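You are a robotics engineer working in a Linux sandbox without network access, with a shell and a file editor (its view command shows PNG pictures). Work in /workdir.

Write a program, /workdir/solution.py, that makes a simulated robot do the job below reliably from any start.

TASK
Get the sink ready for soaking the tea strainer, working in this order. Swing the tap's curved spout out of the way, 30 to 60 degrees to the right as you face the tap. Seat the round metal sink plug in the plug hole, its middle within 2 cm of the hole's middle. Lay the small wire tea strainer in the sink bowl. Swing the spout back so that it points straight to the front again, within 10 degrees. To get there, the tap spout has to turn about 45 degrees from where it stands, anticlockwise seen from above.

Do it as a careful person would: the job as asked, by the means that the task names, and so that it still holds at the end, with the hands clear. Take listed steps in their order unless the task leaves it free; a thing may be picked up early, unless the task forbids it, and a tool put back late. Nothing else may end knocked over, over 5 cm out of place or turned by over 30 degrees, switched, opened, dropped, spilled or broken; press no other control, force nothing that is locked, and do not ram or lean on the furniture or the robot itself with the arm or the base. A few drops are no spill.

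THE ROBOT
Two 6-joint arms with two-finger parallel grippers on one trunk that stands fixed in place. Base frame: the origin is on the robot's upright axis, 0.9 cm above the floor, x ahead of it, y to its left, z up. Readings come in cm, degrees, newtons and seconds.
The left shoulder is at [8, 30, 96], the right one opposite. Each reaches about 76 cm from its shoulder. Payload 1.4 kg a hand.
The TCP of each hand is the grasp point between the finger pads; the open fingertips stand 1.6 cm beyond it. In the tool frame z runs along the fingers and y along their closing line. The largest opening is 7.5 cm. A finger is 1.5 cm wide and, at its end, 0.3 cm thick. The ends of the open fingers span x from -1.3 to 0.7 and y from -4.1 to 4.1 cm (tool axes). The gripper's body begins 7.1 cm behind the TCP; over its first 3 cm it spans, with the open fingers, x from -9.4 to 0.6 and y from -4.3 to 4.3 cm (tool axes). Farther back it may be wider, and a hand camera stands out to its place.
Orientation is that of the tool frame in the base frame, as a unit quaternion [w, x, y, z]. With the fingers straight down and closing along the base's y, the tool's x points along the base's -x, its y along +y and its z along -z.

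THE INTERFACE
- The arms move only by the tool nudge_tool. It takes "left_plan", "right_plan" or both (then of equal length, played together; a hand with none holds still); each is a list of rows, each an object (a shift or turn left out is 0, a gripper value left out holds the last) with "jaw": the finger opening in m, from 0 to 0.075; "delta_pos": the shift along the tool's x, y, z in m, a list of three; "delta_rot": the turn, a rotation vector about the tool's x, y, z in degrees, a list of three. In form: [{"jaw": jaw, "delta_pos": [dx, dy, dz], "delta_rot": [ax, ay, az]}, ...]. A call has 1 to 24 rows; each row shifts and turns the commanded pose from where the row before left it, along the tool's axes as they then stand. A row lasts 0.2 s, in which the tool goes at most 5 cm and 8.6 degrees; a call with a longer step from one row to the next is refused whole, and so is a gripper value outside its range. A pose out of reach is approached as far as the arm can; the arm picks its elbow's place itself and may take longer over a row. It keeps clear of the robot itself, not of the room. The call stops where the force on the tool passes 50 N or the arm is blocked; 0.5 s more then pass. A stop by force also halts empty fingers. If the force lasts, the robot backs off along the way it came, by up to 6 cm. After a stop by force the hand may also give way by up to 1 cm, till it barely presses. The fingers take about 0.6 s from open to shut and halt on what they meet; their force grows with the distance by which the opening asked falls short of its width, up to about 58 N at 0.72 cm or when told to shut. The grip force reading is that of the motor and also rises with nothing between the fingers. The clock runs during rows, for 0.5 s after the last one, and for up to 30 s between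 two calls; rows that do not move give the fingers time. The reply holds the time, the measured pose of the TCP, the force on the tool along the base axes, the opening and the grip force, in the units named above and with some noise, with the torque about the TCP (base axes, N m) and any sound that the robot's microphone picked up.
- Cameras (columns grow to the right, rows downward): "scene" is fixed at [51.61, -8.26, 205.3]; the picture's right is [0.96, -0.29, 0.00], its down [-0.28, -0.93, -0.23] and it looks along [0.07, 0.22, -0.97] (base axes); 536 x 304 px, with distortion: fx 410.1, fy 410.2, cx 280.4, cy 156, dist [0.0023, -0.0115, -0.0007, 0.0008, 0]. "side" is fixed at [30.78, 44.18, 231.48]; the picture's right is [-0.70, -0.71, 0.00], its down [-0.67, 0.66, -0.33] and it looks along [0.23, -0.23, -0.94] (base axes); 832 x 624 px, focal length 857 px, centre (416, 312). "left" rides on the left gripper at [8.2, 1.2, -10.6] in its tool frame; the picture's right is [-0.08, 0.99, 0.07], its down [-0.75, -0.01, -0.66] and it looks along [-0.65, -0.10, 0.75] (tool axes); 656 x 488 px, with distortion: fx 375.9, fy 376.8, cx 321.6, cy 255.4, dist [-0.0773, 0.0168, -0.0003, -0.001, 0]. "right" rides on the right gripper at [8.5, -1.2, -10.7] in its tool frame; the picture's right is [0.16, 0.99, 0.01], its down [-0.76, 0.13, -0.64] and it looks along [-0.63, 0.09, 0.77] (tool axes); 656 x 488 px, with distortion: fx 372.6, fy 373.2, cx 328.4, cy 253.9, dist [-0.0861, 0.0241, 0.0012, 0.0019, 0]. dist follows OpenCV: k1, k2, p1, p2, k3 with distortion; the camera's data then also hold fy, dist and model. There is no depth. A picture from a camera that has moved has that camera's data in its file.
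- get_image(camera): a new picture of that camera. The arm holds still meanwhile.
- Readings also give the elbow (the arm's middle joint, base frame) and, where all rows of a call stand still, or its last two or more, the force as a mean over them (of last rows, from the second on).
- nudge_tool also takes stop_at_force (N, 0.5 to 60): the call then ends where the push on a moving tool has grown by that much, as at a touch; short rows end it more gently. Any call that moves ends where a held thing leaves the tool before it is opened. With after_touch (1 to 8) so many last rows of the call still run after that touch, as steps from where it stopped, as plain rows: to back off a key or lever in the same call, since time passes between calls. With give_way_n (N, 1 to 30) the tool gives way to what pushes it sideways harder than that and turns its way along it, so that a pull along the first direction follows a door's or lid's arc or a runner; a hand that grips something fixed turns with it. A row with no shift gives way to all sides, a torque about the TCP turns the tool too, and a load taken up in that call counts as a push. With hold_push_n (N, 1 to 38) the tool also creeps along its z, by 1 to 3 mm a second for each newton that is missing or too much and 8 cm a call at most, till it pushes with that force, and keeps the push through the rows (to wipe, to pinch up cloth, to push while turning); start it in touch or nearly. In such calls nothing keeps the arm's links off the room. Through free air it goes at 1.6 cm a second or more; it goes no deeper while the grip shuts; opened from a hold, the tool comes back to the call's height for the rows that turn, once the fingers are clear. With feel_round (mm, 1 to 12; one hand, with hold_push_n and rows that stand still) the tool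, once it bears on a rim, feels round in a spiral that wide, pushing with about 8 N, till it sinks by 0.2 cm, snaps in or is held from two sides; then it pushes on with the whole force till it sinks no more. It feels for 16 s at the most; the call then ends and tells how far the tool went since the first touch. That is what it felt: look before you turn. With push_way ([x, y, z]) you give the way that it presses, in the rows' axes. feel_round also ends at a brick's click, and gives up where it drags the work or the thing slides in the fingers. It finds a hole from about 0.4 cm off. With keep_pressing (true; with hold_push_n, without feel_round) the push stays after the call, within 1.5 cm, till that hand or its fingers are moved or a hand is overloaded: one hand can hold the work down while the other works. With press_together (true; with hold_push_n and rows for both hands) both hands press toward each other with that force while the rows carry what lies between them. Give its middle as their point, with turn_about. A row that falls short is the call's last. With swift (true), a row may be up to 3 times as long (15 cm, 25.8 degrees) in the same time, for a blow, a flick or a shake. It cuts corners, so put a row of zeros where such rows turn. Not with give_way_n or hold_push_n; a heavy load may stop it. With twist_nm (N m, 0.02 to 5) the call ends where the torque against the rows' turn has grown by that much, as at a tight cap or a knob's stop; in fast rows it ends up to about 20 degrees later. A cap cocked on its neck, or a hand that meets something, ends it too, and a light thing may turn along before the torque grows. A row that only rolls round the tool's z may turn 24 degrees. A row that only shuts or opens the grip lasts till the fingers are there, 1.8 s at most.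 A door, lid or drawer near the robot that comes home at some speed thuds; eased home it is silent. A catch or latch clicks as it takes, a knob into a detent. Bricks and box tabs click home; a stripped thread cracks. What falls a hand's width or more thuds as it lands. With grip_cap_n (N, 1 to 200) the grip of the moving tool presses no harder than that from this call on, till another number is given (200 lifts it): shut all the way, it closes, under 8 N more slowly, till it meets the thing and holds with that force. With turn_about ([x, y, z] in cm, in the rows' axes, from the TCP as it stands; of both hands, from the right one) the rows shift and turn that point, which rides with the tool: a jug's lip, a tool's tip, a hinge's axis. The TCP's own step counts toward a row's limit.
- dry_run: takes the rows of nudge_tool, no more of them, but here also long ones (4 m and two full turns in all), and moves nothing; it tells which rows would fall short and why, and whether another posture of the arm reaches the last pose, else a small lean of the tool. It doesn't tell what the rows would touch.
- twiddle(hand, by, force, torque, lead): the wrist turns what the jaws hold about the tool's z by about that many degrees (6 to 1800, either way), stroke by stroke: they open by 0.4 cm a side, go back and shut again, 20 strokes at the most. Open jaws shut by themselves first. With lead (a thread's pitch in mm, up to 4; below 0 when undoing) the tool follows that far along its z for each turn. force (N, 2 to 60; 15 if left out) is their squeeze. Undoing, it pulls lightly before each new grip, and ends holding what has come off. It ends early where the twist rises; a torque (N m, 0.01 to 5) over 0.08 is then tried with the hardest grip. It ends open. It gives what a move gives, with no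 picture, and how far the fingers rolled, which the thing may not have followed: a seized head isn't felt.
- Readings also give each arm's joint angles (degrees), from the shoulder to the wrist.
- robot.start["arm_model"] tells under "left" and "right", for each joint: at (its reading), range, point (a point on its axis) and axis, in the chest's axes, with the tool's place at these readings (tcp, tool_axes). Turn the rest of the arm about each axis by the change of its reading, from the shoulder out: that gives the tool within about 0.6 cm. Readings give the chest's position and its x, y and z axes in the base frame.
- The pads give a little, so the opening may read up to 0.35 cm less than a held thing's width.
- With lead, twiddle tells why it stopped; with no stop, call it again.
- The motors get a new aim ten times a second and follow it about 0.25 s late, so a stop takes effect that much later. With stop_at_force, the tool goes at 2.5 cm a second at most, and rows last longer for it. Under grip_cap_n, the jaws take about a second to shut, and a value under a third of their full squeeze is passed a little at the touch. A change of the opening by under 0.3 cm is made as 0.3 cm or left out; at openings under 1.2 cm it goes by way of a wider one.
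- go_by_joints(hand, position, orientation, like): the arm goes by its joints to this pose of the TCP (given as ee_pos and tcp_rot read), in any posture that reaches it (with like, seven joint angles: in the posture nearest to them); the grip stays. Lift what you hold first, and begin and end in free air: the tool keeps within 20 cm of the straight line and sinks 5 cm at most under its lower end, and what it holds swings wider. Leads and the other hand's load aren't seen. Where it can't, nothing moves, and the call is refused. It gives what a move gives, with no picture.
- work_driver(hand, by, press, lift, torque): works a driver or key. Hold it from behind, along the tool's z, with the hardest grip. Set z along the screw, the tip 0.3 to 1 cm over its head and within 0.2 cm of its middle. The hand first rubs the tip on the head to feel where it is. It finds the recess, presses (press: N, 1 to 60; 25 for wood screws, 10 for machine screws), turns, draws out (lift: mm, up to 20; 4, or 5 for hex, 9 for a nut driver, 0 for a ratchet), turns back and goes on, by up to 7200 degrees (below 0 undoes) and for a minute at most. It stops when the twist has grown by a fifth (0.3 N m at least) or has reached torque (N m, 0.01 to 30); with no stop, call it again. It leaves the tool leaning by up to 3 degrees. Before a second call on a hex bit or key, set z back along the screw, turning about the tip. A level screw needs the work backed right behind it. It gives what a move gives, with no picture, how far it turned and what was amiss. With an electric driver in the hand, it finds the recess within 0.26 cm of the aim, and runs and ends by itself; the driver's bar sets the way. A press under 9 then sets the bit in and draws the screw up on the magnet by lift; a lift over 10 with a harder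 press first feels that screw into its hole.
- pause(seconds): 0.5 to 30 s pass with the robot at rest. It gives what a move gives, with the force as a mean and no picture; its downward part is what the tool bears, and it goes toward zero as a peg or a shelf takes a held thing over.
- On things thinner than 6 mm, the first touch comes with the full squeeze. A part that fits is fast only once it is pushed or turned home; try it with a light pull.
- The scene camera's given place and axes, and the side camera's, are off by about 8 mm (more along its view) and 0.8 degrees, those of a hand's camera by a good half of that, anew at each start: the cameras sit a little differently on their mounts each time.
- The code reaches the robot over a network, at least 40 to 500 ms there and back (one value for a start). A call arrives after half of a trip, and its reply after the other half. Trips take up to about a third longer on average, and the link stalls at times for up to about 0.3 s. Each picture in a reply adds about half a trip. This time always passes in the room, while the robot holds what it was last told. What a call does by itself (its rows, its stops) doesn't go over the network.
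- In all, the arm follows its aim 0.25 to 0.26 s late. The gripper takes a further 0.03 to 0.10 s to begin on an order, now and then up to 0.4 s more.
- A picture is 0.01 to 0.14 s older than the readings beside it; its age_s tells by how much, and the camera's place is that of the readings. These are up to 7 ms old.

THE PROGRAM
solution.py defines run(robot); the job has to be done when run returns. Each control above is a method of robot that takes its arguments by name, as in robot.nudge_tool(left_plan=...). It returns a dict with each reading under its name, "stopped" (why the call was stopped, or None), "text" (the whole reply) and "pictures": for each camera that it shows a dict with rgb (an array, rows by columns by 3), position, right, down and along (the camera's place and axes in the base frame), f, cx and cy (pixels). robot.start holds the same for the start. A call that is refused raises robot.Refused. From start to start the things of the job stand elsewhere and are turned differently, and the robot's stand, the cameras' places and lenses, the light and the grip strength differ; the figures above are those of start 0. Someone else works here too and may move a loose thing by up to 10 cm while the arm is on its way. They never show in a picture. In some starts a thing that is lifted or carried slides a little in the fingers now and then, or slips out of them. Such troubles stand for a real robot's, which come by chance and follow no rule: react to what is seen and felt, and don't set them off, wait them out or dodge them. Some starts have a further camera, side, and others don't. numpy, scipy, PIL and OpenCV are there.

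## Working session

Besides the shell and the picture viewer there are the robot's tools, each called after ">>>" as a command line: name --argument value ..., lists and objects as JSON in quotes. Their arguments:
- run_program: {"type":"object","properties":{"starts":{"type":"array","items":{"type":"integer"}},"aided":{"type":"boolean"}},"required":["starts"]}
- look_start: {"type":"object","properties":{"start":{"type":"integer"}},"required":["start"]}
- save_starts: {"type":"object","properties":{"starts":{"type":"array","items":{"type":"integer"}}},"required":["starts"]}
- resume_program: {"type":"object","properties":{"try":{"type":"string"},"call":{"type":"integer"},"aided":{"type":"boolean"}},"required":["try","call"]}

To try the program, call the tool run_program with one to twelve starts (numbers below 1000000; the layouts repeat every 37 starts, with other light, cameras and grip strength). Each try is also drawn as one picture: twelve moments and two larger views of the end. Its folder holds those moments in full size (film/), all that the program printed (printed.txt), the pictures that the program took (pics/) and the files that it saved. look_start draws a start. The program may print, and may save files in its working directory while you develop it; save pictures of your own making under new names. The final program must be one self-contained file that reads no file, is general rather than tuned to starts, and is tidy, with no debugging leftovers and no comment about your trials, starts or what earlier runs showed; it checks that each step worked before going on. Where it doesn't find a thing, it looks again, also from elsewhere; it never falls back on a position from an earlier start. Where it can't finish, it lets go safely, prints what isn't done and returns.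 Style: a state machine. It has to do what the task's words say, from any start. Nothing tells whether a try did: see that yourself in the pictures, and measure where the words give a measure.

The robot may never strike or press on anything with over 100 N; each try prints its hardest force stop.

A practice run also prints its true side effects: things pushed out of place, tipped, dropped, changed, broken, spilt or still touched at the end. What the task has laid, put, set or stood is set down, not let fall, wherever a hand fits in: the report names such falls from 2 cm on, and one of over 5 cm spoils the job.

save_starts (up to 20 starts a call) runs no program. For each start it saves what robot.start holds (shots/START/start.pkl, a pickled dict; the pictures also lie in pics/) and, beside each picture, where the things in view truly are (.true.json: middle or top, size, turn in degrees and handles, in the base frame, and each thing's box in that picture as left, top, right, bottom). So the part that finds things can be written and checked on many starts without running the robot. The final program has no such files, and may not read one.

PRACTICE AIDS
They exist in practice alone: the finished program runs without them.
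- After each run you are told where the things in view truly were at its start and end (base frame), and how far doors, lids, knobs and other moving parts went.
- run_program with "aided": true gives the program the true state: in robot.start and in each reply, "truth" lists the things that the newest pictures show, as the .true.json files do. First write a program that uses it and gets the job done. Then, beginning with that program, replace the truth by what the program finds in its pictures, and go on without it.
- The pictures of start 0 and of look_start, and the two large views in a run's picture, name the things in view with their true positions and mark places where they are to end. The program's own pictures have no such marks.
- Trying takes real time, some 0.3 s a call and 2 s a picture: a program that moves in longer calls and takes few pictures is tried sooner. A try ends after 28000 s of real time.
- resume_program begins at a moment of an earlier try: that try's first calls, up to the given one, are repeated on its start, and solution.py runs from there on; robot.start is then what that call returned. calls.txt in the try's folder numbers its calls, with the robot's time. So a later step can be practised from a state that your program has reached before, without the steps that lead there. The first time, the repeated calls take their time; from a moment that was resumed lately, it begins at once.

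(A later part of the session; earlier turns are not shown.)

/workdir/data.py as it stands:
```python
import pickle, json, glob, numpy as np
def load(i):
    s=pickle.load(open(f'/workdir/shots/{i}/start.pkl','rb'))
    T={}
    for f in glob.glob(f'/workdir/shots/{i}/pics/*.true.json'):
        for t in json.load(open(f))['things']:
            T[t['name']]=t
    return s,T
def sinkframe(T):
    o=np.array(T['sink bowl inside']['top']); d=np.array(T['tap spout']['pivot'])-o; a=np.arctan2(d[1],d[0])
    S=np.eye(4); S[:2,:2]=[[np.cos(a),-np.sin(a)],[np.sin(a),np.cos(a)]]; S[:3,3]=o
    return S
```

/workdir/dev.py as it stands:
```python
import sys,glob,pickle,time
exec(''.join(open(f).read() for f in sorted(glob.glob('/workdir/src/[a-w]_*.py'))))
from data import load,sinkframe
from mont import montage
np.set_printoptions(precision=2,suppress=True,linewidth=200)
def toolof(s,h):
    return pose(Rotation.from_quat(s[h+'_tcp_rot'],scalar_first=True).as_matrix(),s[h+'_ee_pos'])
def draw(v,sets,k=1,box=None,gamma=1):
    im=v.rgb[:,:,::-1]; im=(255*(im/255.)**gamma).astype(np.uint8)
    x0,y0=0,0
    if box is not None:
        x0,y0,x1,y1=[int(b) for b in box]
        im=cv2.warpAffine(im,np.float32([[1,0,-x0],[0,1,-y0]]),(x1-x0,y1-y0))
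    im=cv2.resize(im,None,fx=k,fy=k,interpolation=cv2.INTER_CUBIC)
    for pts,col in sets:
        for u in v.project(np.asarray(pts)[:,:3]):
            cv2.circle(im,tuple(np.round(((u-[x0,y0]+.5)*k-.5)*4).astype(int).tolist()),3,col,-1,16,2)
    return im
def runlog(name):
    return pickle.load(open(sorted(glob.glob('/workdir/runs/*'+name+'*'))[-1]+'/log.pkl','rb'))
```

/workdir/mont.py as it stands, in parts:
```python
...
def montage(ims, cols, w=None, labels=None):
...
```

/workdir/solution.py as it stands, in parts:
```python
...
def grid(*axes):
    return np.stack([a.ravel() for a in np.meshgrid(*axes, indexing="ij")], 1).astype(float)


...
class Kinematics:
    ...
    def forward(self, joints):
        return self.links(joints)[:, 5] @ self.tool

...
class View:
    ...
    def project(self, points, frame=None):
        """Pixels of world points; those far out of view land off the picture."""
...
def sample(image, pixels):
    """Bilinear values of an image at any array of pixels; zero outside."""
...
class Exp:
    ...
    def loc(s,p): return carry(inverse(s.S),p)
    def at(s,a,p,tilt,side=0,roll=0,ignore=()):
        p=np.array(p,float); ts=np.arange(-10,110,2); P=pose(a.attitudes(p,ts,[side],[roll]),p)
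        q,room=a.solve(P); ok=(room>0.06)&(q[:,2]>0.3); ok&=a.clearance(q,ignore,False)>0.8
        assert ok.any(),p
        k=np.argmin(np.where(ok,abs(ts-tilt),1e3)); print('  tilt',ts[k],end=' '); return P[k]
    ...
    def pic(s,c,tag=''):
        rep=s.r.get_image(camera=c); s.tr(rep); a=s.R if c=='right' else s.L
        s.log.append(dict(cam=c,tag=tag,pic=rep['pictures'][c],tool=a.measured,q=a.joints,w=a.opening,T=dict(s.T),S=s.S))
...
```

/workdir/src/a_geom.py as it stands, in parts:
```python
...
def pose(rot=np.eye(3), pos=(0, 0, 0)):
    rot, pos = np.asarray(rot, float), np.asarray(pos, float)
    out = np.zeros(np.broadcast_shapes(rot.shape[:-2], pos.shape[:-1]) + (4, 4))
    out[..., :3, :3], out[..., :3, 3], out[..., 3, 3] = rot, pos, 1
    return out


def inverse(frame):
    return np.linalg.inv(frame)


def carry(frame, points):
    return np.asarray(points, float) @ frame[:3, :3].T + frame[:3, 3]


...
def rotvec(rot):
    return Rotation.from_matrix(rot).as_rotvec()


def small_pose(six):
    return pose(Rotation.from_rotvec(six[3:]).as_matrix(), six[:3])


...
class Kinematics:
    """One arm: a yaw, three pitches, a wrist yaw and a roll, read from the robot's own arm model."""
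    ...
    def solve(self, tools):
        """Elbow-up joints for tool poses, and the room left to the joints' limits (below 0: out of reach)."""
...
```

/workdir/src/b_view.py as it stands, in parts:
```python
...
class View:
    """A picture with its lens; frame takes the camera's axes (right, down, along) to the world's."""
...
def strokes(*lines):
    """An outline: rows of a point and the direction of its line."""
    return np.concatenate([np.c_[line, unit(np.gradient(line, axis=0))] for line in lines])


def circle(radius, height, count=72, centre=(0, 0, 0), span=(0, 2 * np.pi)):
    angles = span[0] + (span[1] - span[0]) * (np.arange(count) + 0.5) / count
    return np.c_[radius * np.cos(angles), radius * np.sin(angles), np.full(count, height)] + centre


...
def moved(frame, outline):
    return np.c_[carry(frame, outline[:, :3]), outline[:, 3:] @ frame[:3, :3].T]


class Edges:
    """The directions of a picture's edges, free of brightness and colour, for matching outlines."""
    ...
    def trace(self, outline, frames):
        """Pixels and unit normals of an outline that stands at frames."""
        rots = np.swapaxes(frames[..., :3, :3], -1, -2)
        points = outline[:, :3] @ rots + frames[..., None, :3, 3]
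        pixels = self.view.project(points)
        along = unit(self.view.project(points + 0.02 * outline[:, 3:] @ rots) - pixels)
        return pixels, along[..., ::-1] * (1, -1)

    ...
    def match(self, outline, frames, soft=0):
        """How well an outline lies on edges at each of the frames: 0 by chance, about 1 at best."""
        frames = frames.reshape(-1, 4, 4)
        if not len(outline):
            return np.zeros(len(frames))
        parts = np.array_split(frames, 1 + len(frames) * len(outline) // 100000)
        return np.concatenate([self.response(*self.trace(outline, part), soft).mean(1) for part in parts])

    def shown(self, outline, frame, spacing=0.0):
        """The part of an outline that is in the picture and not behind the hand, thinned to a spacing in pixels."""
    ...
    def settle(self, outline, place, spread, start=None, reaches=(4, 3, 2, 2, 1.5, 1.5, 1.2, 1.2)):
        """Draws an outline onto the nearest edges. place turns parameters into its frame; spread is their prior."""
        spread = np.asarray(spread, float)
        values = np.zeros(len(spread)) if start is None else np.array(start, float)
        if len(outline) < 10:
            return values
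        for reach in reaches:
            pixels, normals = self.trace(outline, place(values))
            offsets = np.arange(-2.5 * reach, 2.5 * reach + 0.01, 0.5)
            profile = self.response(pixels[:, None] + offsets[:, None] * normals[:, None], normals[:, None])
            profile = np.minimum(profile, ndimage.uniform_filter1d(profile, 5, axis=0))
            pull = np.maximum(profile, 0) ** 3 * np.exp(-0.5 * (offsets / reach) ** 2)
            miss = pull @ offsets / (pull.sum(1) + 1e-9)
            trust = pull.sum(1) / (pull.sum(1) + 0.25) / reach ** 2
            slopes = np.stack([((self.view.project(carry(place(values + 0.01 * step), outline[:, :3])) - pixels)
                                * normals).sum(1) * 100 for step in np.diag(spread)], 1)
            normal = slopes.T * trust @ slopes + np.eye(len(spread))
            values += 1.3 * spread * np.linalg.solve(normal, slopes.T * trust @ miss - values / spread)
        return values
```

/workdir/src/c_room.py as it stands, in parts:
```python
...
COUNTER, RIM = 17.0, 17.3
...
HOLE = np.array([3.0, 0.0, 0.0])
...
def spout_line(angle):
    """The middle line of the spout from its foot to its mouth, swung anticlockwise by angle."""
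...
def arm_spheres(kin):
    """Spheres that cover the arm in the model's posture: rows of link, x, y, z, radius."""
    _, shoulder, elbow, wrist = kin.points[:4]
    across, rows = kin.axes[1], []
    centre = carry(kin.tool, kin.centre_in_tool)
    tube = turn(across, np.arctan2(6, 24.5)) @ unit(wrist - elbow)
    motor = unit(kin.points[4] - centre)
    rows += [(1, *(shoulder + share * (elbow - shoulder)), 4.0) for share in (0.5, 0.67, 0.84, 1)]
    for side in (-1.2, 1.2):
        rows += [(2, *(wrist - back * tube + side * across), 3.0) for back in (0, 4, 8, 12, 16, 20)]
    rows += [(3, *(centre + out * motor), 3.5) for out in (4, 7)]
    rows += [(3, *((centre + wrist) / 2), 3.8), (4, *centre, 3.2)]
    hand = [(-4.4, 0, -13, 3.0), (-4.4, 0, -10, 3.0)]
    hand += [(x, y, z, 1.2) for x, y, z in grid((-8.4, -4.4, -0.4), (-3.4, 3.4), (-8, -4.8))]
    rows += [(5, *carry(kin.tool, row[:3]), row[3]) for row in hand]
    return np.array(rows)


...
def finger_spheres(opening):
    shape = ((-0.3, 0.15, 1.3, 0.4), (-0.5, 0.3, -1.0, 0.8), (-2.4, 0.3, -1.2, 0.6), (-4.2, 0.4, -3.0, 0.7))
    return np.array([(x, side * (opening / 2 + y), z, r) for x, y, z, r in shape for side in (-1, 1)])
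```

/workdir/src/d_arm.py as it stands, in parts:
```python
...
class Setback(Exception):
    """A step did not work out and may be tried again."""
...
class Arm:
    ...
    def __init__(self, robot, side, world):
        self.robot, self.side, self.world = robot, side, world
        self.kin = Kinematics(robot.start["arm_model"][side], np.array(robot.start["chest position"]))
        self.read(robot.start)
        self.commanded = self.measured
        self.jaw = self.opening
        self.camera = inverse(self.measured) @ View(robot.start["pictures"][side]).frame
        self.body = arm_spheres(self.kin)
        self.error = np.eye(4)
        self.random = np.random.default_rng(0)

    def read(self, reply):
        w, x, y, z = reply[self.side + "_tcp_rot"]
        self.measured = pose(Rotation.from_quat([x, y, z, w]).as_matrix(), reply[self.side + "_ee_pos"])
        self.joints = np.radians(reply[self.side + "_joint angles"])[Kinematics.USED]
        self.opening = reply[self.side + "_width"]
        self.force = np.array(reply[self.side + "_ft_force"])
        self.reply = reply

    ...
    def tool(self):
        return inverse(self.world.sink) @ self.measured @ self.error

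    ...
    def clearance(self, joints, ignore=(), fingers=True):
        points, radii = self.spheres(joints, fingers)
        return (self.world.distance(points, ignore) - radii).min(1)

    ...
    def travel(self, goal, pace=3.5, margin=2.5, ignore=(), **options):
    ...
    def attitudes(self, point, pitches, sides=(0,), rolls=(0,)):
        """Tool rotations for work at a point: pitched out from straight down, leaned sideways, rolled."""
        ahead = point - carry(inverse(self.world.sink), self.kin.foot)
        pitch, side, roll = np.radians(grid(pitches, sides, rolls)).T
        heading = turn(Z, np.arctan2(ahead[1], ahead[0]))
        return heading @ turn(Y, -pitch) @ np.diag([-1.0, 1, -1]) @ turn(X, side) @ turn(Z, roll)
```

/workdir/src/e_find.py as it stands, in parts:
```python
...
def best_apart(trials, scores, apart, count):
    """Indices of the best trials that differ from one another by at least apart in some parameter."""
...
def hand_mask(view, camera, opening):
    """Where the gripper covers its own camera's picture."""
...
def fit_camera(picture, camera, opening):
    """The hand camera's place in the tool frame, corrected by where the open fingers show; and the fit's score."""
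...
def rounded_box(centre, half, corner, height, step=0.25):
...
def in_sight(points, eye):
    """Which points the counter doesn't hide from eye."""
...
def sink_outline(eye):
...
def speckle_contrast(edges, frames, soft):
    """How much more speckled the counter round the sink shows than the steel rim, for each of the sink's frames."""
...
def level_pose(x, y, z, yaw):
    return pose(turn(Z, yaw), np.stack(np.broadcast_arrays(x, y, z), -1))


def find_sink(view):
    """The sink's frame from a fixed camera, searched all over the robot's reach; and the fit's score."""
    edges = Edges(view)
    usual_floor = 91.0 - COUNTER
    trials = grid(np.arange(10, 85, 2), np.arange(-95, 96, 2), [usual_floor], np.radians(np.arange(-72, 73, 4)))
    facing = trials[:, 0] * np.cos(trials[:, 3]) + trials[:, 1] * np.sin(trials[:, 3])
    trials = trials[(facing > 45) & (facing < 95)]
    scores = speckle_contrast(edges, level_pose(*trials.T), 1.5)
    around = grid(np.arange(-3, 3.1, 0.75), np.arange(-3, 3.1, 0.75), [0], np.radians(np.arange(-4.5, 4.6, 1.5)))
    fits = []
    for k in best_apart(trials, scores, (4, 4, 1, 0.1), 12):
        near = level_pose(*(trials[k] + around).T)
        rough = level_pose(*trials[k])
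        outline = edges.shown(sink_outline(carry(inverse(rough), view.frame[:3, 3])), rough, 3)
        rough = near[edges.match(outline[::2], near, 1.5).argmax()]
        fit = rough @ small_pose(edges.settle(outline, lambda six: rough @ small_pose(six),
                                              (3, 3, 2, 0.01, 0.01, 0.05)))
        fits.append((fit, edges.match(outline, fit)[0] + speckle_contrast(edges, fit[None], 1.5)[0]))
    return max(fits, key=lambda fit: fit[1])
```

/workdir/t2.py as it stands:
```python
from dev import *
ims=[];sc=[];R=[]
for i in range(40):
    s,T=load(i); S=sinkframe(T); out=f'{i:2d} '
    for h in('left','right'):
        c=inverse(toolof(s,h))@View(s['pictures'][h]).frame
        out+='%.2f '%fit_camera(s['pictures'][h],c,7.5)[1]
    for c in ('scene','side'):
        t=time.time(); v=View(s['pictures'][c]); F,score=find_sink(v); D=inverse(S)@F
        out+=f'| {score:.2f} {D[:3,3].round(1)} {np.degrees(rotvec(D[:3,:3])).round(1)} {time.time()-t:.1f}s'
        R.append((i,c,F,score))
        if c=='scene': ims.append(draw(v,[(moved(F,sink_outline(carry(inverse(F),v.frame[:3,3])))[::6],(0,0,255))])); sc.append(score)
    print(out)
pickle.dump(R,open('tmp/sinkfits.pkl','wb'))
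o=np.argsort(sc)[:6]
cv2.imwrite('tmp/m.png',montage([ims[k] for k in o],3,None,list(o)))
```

```bash
cd /workdir; python3 - <<'E'
p='src/a_geom.py'; s=open(p).read()
s=s.replace("pose(Rotation.from_rotvec(six[3:]).as_matrix(), six[:3])","pose(Rotation.from_rotvec(six[..., 3:]).as_matrix(), six[..., :3])")
open(p,'w').write(s)
E
cat >> src/b_view.py <<'E'

    def search(self, outline, place, spread, seeds=None, softs=(6, 4, 2.5, 1.5), bonus=None, width=20):
        """Finds an outline from coarse to fine, following several guesses; gives the best parameters and score."""
        spread, random = np.asarray(spread, float), np.random.default_rng(0)
        if len(outline) < 20:
            return 0 * spread, 0.0

        def score(trials, soft, part):
            frames = place(trials)
            return (self.match(part, frames, soft) - 0.002 * ((trials / spread) ** 2).sum(1)
                    + (bonus(frames, max(soft, 1.5)) if bonus else 0))

        trials = random.normal(0, spread, (200 * width, len(spread))) if seeds is None else seeds
        slopes = self.slopes(outline, place, spread, 0 * spread)
        sparse = outline[::1 + len(outline) // 150]
        for soft in softs:
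            scatter = np.linalg.cholesky(inverse(slopes.T @ slopes / len(slopes) / (0.5 * soft) ** 2
                                                 + 4 * np.eye(len(spread))))
            kept = trials[best_apart(trials / spread @ inverse(scatter).T, score(trials, soft, sparse), 1.5, width)]
            steps = random.normal(0, 1, (len(kept), 60, len(spread))) @ scatter.T * spread
            trials = np.r_[kept, (kept[:, None] + steps).reshape(-1, len(spread))]
        kept = trials[best_apart(trials / spread @ inverse(scatter).T, score(trials, 1, sparse), 2, 5)]
        fits = np.array([self.settle(outline, place, spread, start, (2.5, 2, 2, 1.5, 1.5, 1.2, 1.2)) for start in kept])
        scores = score(fits, 0, outline)
        return fits[scores.argmax()], scores.max()

    def slopes(self, outline, place, spread, values):
        """How far each point of an outline moves across its line, in pixels, for one spread of each parameter."""
        pixels, normals = self.trace(outline, place(values))
        nudged = self.trace(outline, place(values + 0.01 * np.diag(spread)))[0]
        return ((nudged - pixels) * normals).sum(2).T * 100
E
python3 - <<'E'
p='/workdir/src/b_view.py'; s=open(p).read()
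a=s.index("            slopes = np.stack([((self.view"); b=s.index("            normal = slopes.T")
s=s[:a]+"            slopes = self.slopes(outline, place, spread, values)\n"+s[b:]
open(p,'w').write(s)
p='/workdir/src/e_find.py'; s=open(p).read()
a=s.index("    scores = speckle_contrast(edges, level_pose(*trials.T), 1.5)")
s=s[:a]+'''    frames = level_pose(*trials.T)
    rims = strokes(rounded_box((3, 0), (25.5, 27), 2, RIM, 5), rounded_box((0, 0), (18.2, 22.7), 5, COUNTER, 4))
    scores = speckle_contrast(edges, frames, 1.5) + edges.match(rims, frames, 2.5)
    fits = [fit_sink(edges, frames[k], frames[k] @ pose(pos=COUNTER * Z), (2, 2, 1.5, 0.01, 0.01, 0.04), 3)
            for k in best_apart(trials, scores, (5, 5, 1, 0.12), 10)]
    return max(fits, key=lambda fit: fit[1])


def fit_sink(edges, rough, about, spread, width=20):
    """Refines a rough frame of the sink by small shifts and turns about the frame about."""
    def place(six):
        return about @ small_pose(six) @ inverse(about) @ rough

    outline = edges.shown(sink_outline(carry(inverse(rough), edges.view.frame[:3, 3])), rough, 4)
    six, score = edges.search(outline, place, spread, width=width,
                              bonus=lambda frames, soft: speckle_contrast(edges, frames, soft))
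    return place(six), score
'''
open(p,'w').write(s)
E
python3 t2.py | awk '{print}' | sort -t'|' -k2 | head -4
cat > t3.py <<'E'
from dev import *
L=runlog('004'); s,T=load(13); ims=[]
for h in('left','right'):
    c0=inverse(toolof(s,h))@View(s['pictures'][h]).frame
    cam,sc=fit_camera(s['pictures'][h],c0,7.5); print(cam[:3,3]-c0[:3,3],sc)
    K=Kinematics(s['arm_model'][h],np.array(s['chest position']))
    for n,l in enumerate(L):
        if l['cam']!=h: continue
        if l['w']>7: c,sc=fit_camera(l['pic'],c0,l['w']); print(c[:3,3]-cam[:3,3],'%.2f'%sc,end=' ')
        v=View(l['pic']); tool=inverse(l['S'])@l['tool']; v.frame=tool@cam
        e=Edges(v,hand_mask(v,cam,l['w'])); t=time.time()
        F,sc=fit_sink(e,np.eye(4),v.frame,[1.2]*3+[.05]*3)
        true=inverse(F)@tool
        print(n,'%.2f %.1fs'%(sc,time.time()-t),true[:3,3]-tool[:3,3],np.degrees(rotvec(tool[:3,:3].T@true[:3,:3])),np.degrees(K.solve(l['S']@true)[0][0]-l['q']))
        im=draw(v,[(moved(F,e.shown(sink_outline(carry(inverse(F),v.frame[:3,3])),F,6)),(0,0,255))]); im[e.open==0]//=2; ims.append(im)
cv2.imwrite('tmp/m.png',montage([ims[k] for k in (0,2,3,5,6,11)],3))
E
python3 t3.py
```

```text
31 0.73 0.70 | 0.55 [-2.1 -2.  -1.3] [-0.6  0.5 -0.1] 1.4s| 0.85 [ 1.  -0.7  0.6] [-0.6  0.6 -0.3] 2.1s
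 6 0.73 0.69 | 0.57 [-0.1  1.   0.1] [ 0.8  0.  -0. ] 1.3s| 0.80 [-0.8 -1.   0. ] [-0.7  0.3  0. ] 1.8s
36 0.96 0.86 | 0.59 [0.3 0.4 1.5] [ 0.2 -0.3  0.6] 1.5s| 0.63 [ 0.2 -0.6 -0. ] [ 0.   0.9 -0.2] 2.0s
 3 1.01 0.87 | 0.60 [ 1.2  1.9 -0.2] [ 0.4 -0.8 -0.2] 1.4s| 0.90 [-0.4 -0.   1. ] [-0.5  1.4 -0.4] 1.9s
[ 0.23 -0.19 -0.24] 0.8459892190927765
[-0.   -0.01 -0.01] 1.00 0 0.51 0.3s [ 0.3  -0.55  0.2 ] [-0.94 -0.37 -0.93] [ 0.89  1.01 -2.15  0.81  1.03  1.86]
1 0.62 0.3s [ 0.38 -0.27  0.12] [-0.5  -0.52 -0.79] [ 0.34  0.78 -1.51  0.31  0.53  1.17]
[-0.02 -0.    0.01] 1.03 2 0.72 0.3s [ 0.11 -0.28  0.23] [-0.23 -0.36 -0.35] [ 0.59  0.23 -0.82  0.18  0.53  0.85]
[-0.01 -0.    0.01] 1.04 3 0.76 0.2s [-0.25 -0.47 -0.04] [-1.04 -0.53 -0.83] [ 1.3  -0.99  1.42 -1.1   2.01  1.69]
[-0.01 -0.    0.01] 1.05 4 0.63 0.2s [-0.96 -0.53  0.2 ] [-1.47 -0.28 -0.43] [ 1.7  -2.01  2.23 -0.53  2.87  1.18]
[-0.01 -0.01  0.01] 1.00 5 0.51 0.2s [ 0.   -0.57  0.26] [-0.42 -0.22 -1.15] [ 0.72  0.05 -0.65  0.35  0.61  1.83]
[-0.02 -0.01  0.01] 1.03 6 0.50 0.2s [-0.11 -0.1   0.06] [ 0.46 -0.73  0.22] [-0.02 -1.5   2.86 -2.03 -0.41 -0.26]
[-0.01 -0.01  0.02] 1.03 7 0.50 0.2s [-0.44 -0.2   0.24] [-0.67 -0.34 -0.75] [ 0.42 -1.83  2.87 -1.48  0.92  1.13]
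8 0.53 0.2s [-0.37 -0.28  0.16] [-0.74 -0.22 -0.89] [ 0.52 -1.53  2.7  -1.4   0.98  1.28]
[-0.01 -0.01  0.02] 1.04 10 0.54 0.2s [-0.25 -0.12  0.12] [-0.56  0.07 -0.83] [ 0.26 -0.77  1.21 -0.45  0.66  1.11]
[-0.01 -0.01  0.01] 1.00 11 0.55 0.2s [ 0.06  0.19 -0.  ] [ 0.91 -0.47  0.68] [-0.45 -0.4   0.9  -0.98 -1.17 -0.99]
[-0.06 -0.03 -0.18] 0.6446869247641747
[ 0.01 -0.01 -0.02] 0.97 12 0.74 0.2s [ 0.56 -0.27 -0.5 ] [-0.09  2.44 -2.94] [-0.23  4.23 -5.51  3.8  -0.16 -3.16]
[ 0. -0. -0.] 0.93 13 0.63 0.2s [ 0.47 -0.27 -0.06] [-0.27  3.19 -3.29] [ -0.15  10.16 -18.82  11.8   -0.24  -3.48]
[ 0.01 -0.01 -0.02] 0.99 14 0.51 0.2s [ 0.46 -0.59 -0.69] [-0.52  3.7  -3.05] [ -0.61   7.8  -13.52   9.53  -0.76  -3.68]
[-0.    0.   -0.01] 0.94 15 0.74 0.2s [-2.19 -0.29  0.76] [ 3.97  2.01 -3.07] [-0.1   1.3  -6.54  9.64 -0.1  -3.29]
[ 0.    0.01 -0.03] 0.85 16 0.45 0.2s [ 0.26  0.35 -1.28] [-2.2   1.85 -2.82] [  0.51   7.57 -12.83   8.16   0.3   -2.32]
[0.   0.01 0.  ] 1.04 17 0.46 0.2s [ 0.14  1.39 -1.43] [ 0.71  2.35 -2.27] [ 2.06  2.76 -2.74  2.29  2.4  -0.97]
```

View /workdir/tmp/m.png

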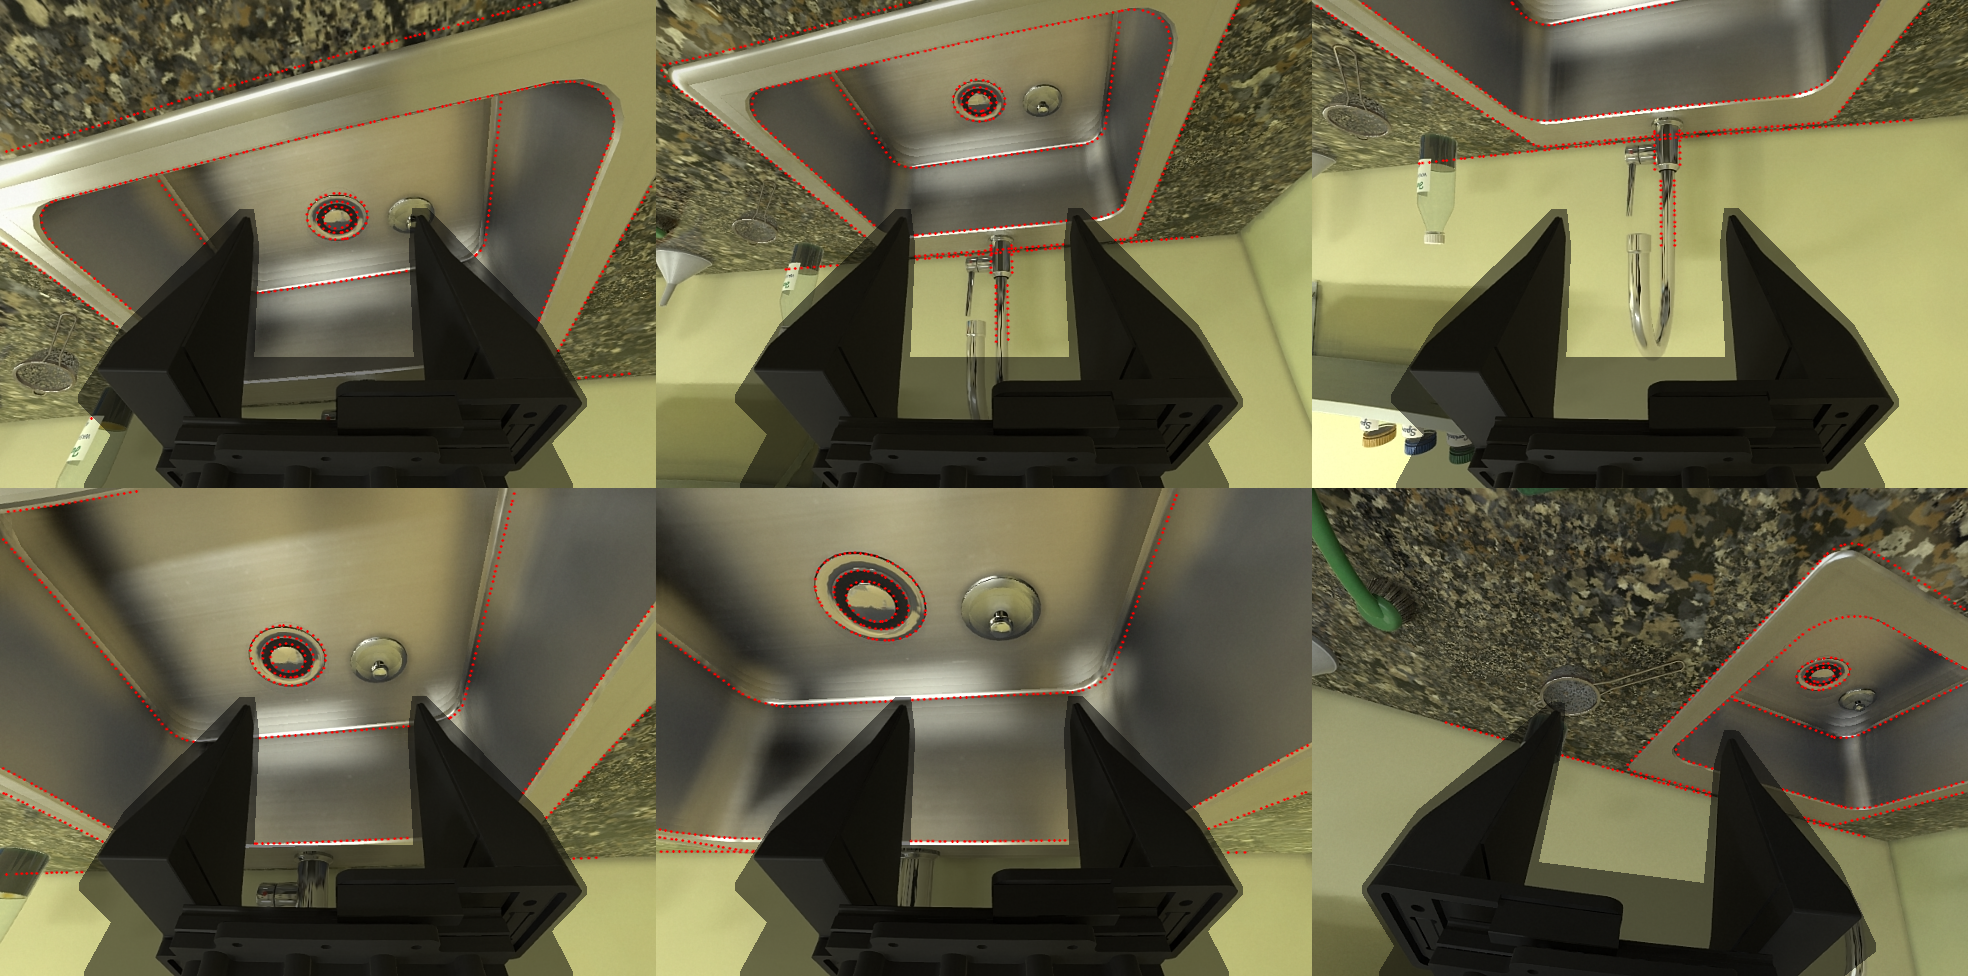

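```bash
cd /workdir
cat >> src/d_arm.py <<'E'

    def viewpoint(self, points, distance, steep=1.0, avoid=()):
        """A tool pose from which the hand camera shows the points from about that far, away from earlier eyes."""
        middle = points.mean(0)
        ahead = carry(self.world.sink, middle) - self.kin.foot
        yaw = self.kin.at[0] + (np.arctan2(ahead[1], ahead[0]) - self.kin.heading) * self.kin.axes[0, 2]
        centre = np.array([yaw, 0.3, 1.2, 0.8, np.pi / 2, 0])
        joints = centre + self.random.uniform(-1, 1, (40000, 6)) * (0.7, 0.9, 0.8, 0.65, 0.8, 1.6)
        tools = inverse(self.world.sink) @ self.kin.forward(joints) @ self.error
        cameras = tools @ self.camera
        sight = middle - cameras[:, :3, 3]
        far = np.linalg.norm(sight, axis=1)
        local = (points - cameras[:, None, :3, 3]) @ cameras[:, :3, :3]
        covered = np.pad(hand_mask(self.lens, self.camera, self.jaw)[1:-1, 1:-1], 1, constant_values=True)
        freedom = np.float32(np.minimum(ndimage.distance_transform_edt(~covered) / 30, 1))
        shown = sample(freedom, self.lens.project(local, np.eye(4)))
        scores = (-2 * np.abs(np.log(far / distance)) - steep * sight[:, 2] / far
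                  - 0.15 * np.abs(joints - self.joints).sum(1) - 0.15 * np.abs(joints - centre)[:, 4:].sum(1))
        for eye in avoid:
            scores -= 0.3 * np.maximum(10 - np.linalg.norm(cameras[:, :3, 3] - eye, axis=1), 0)
        best = np.argsort(-scores - 6 * shown.mean(1))[:2500]
        best = best[self.clearance(joints[best]) > 3.5]
        if not len(best):
            raise Setback(f"no viewpoint for the {self.side} hand")
        scores = [scores[k] + 6 * (shown[k] * in_sight(points, cameras[k, :3, 3])).mean() for k in best]
        return tools[best[np.argmax(scores)]]
E
python3 - <<'E'
p='/workdir/src/d_arm.py'; s=open(p).read()
s=s.replace('''        self.camera = inverse(self.measured) @ View(robot.start["pictures"][side]).frame
''','''        self.lens = View(robot.start["pictures"][side])
        self.camera = inverse(self.measured) @ self.lens.frame
''')
open(p,'w').write(s)
p='/workdir/src/c_room.py'; s=open(p).read()
s=s.replace("shape = ((-0.3, 0.15, 1.3, 0.4), (-0.5, 0.3, -1.0, 0.8), (-2.4, 0.3, -1.2, 0.6), (-4.2, 0.4, -3.0, 0.7))",
"shape = ((-0.2, 0.15, 1.2, 0.4), (-0.1, 0.3, -1.2, 0.7), (-2.5, 0.3, -1.2, 0.5), (-4.0, 0.7, -3.0, 0.8),\n             (-0.4, 1.3, -5.3, 1.2), (-5.5, 1.3, -5.3, 1.2))")
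s=s.replace("(-3.4, 3.4), (-8, -4.8))","(-3.4, 3.4), (-9, -6.8))")
open(p,'w').write(s)
E
cat > src/x2.py <<'E'

def main(e):
    def nearest(p): return min((e.L,e.R),key=lambda a:np.linalg.norm(e.loc(a.kin.foot)[:2]-p[:2]))
    def look(a,pts,d,steep,tag,avoid=()):
        try:
            a.travel(a.viewpoint(pts,d,steep,avoid)); e.pic(a.side,tag)
        except Setback as x: print(tag,x)
        return (a.tool@a.camera)[:3,3]
    def near(a,p,tag,jaw=None):
        P=pose(a.attitudes(p,np.arange(0,80,4),np.arange(-40,41,10),np.arange(-100,101,20)),p); g=grid(np.arange(0,80,4),np.arange(-40,41,10),np.arange(-100,101,20))
        q,room=a.solve(P); ok=(room>.06)&(q[:,2]>.3)&(a.clearance(q,('str',),False)>2)
        if not ok.any(): print('no',tag); return
        try:
            a.travel(P[np.argmin(np.where(ok,abs(g)@[1,1,.4],1e9))],jaw=jaw,ignore=('str',)); e.pic(a.side,tag)
        except Setback as x: print(tag,x)
    e.w.loose['bottle']=np.array([(20,-43,z,6.) for z in (22,32)])
    st=lambda:e.loc(e.T['tea strainer']['centre']); pl=lambda:e.loc(e.T['plug']['handles'][0])
    e.w.loose['str']=np.array([(*st(),7.)])
    if 'sponge' in e.T: e.w.loose['sp']=np.array([(*e.loc(e.T['sponge']['centre']),4.)])
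    A=nearest(HOLE)
    sink=np.r_[rounded_box((0,0),(18,22),5,17,10),grid((-2,14),(-15,0,15),(0,))]
    look(A,sink,45,1,'sink')
    look(A,np.r_[spout_line(0)[::4],grid((18,),(-20,-10,0,10,20),(0,17)),grid((10,),(-25,25),(17,))],35,0,'spout')
    look(A,grid((-13,0,13),(-17,0,17),(0,)),35,1,'floor')
    look(A,pl()+circle(5,-2,8),24,1,'plug')
    near(A,pl()+[0,0,4],'plugnear',4.5)
    near(A,HOLE+[0,0,6],'holenear',7.5)
    B=nearest(st())
    if B is not A: A.travel(e.at(A,(-28,12,36),25))
    look(B,grid((-18,-3,12),(-26,-38,-50),(18,)),32,2,'counter')
    look(B,st()+circle(9,0,8),22,2,'str')
    near(B,st()+[0,0,5],'strnear',5)
E
cat src/[a-w]_*.py src/{x_common,x2}.py > solution.py
```

```text
(no output)
```

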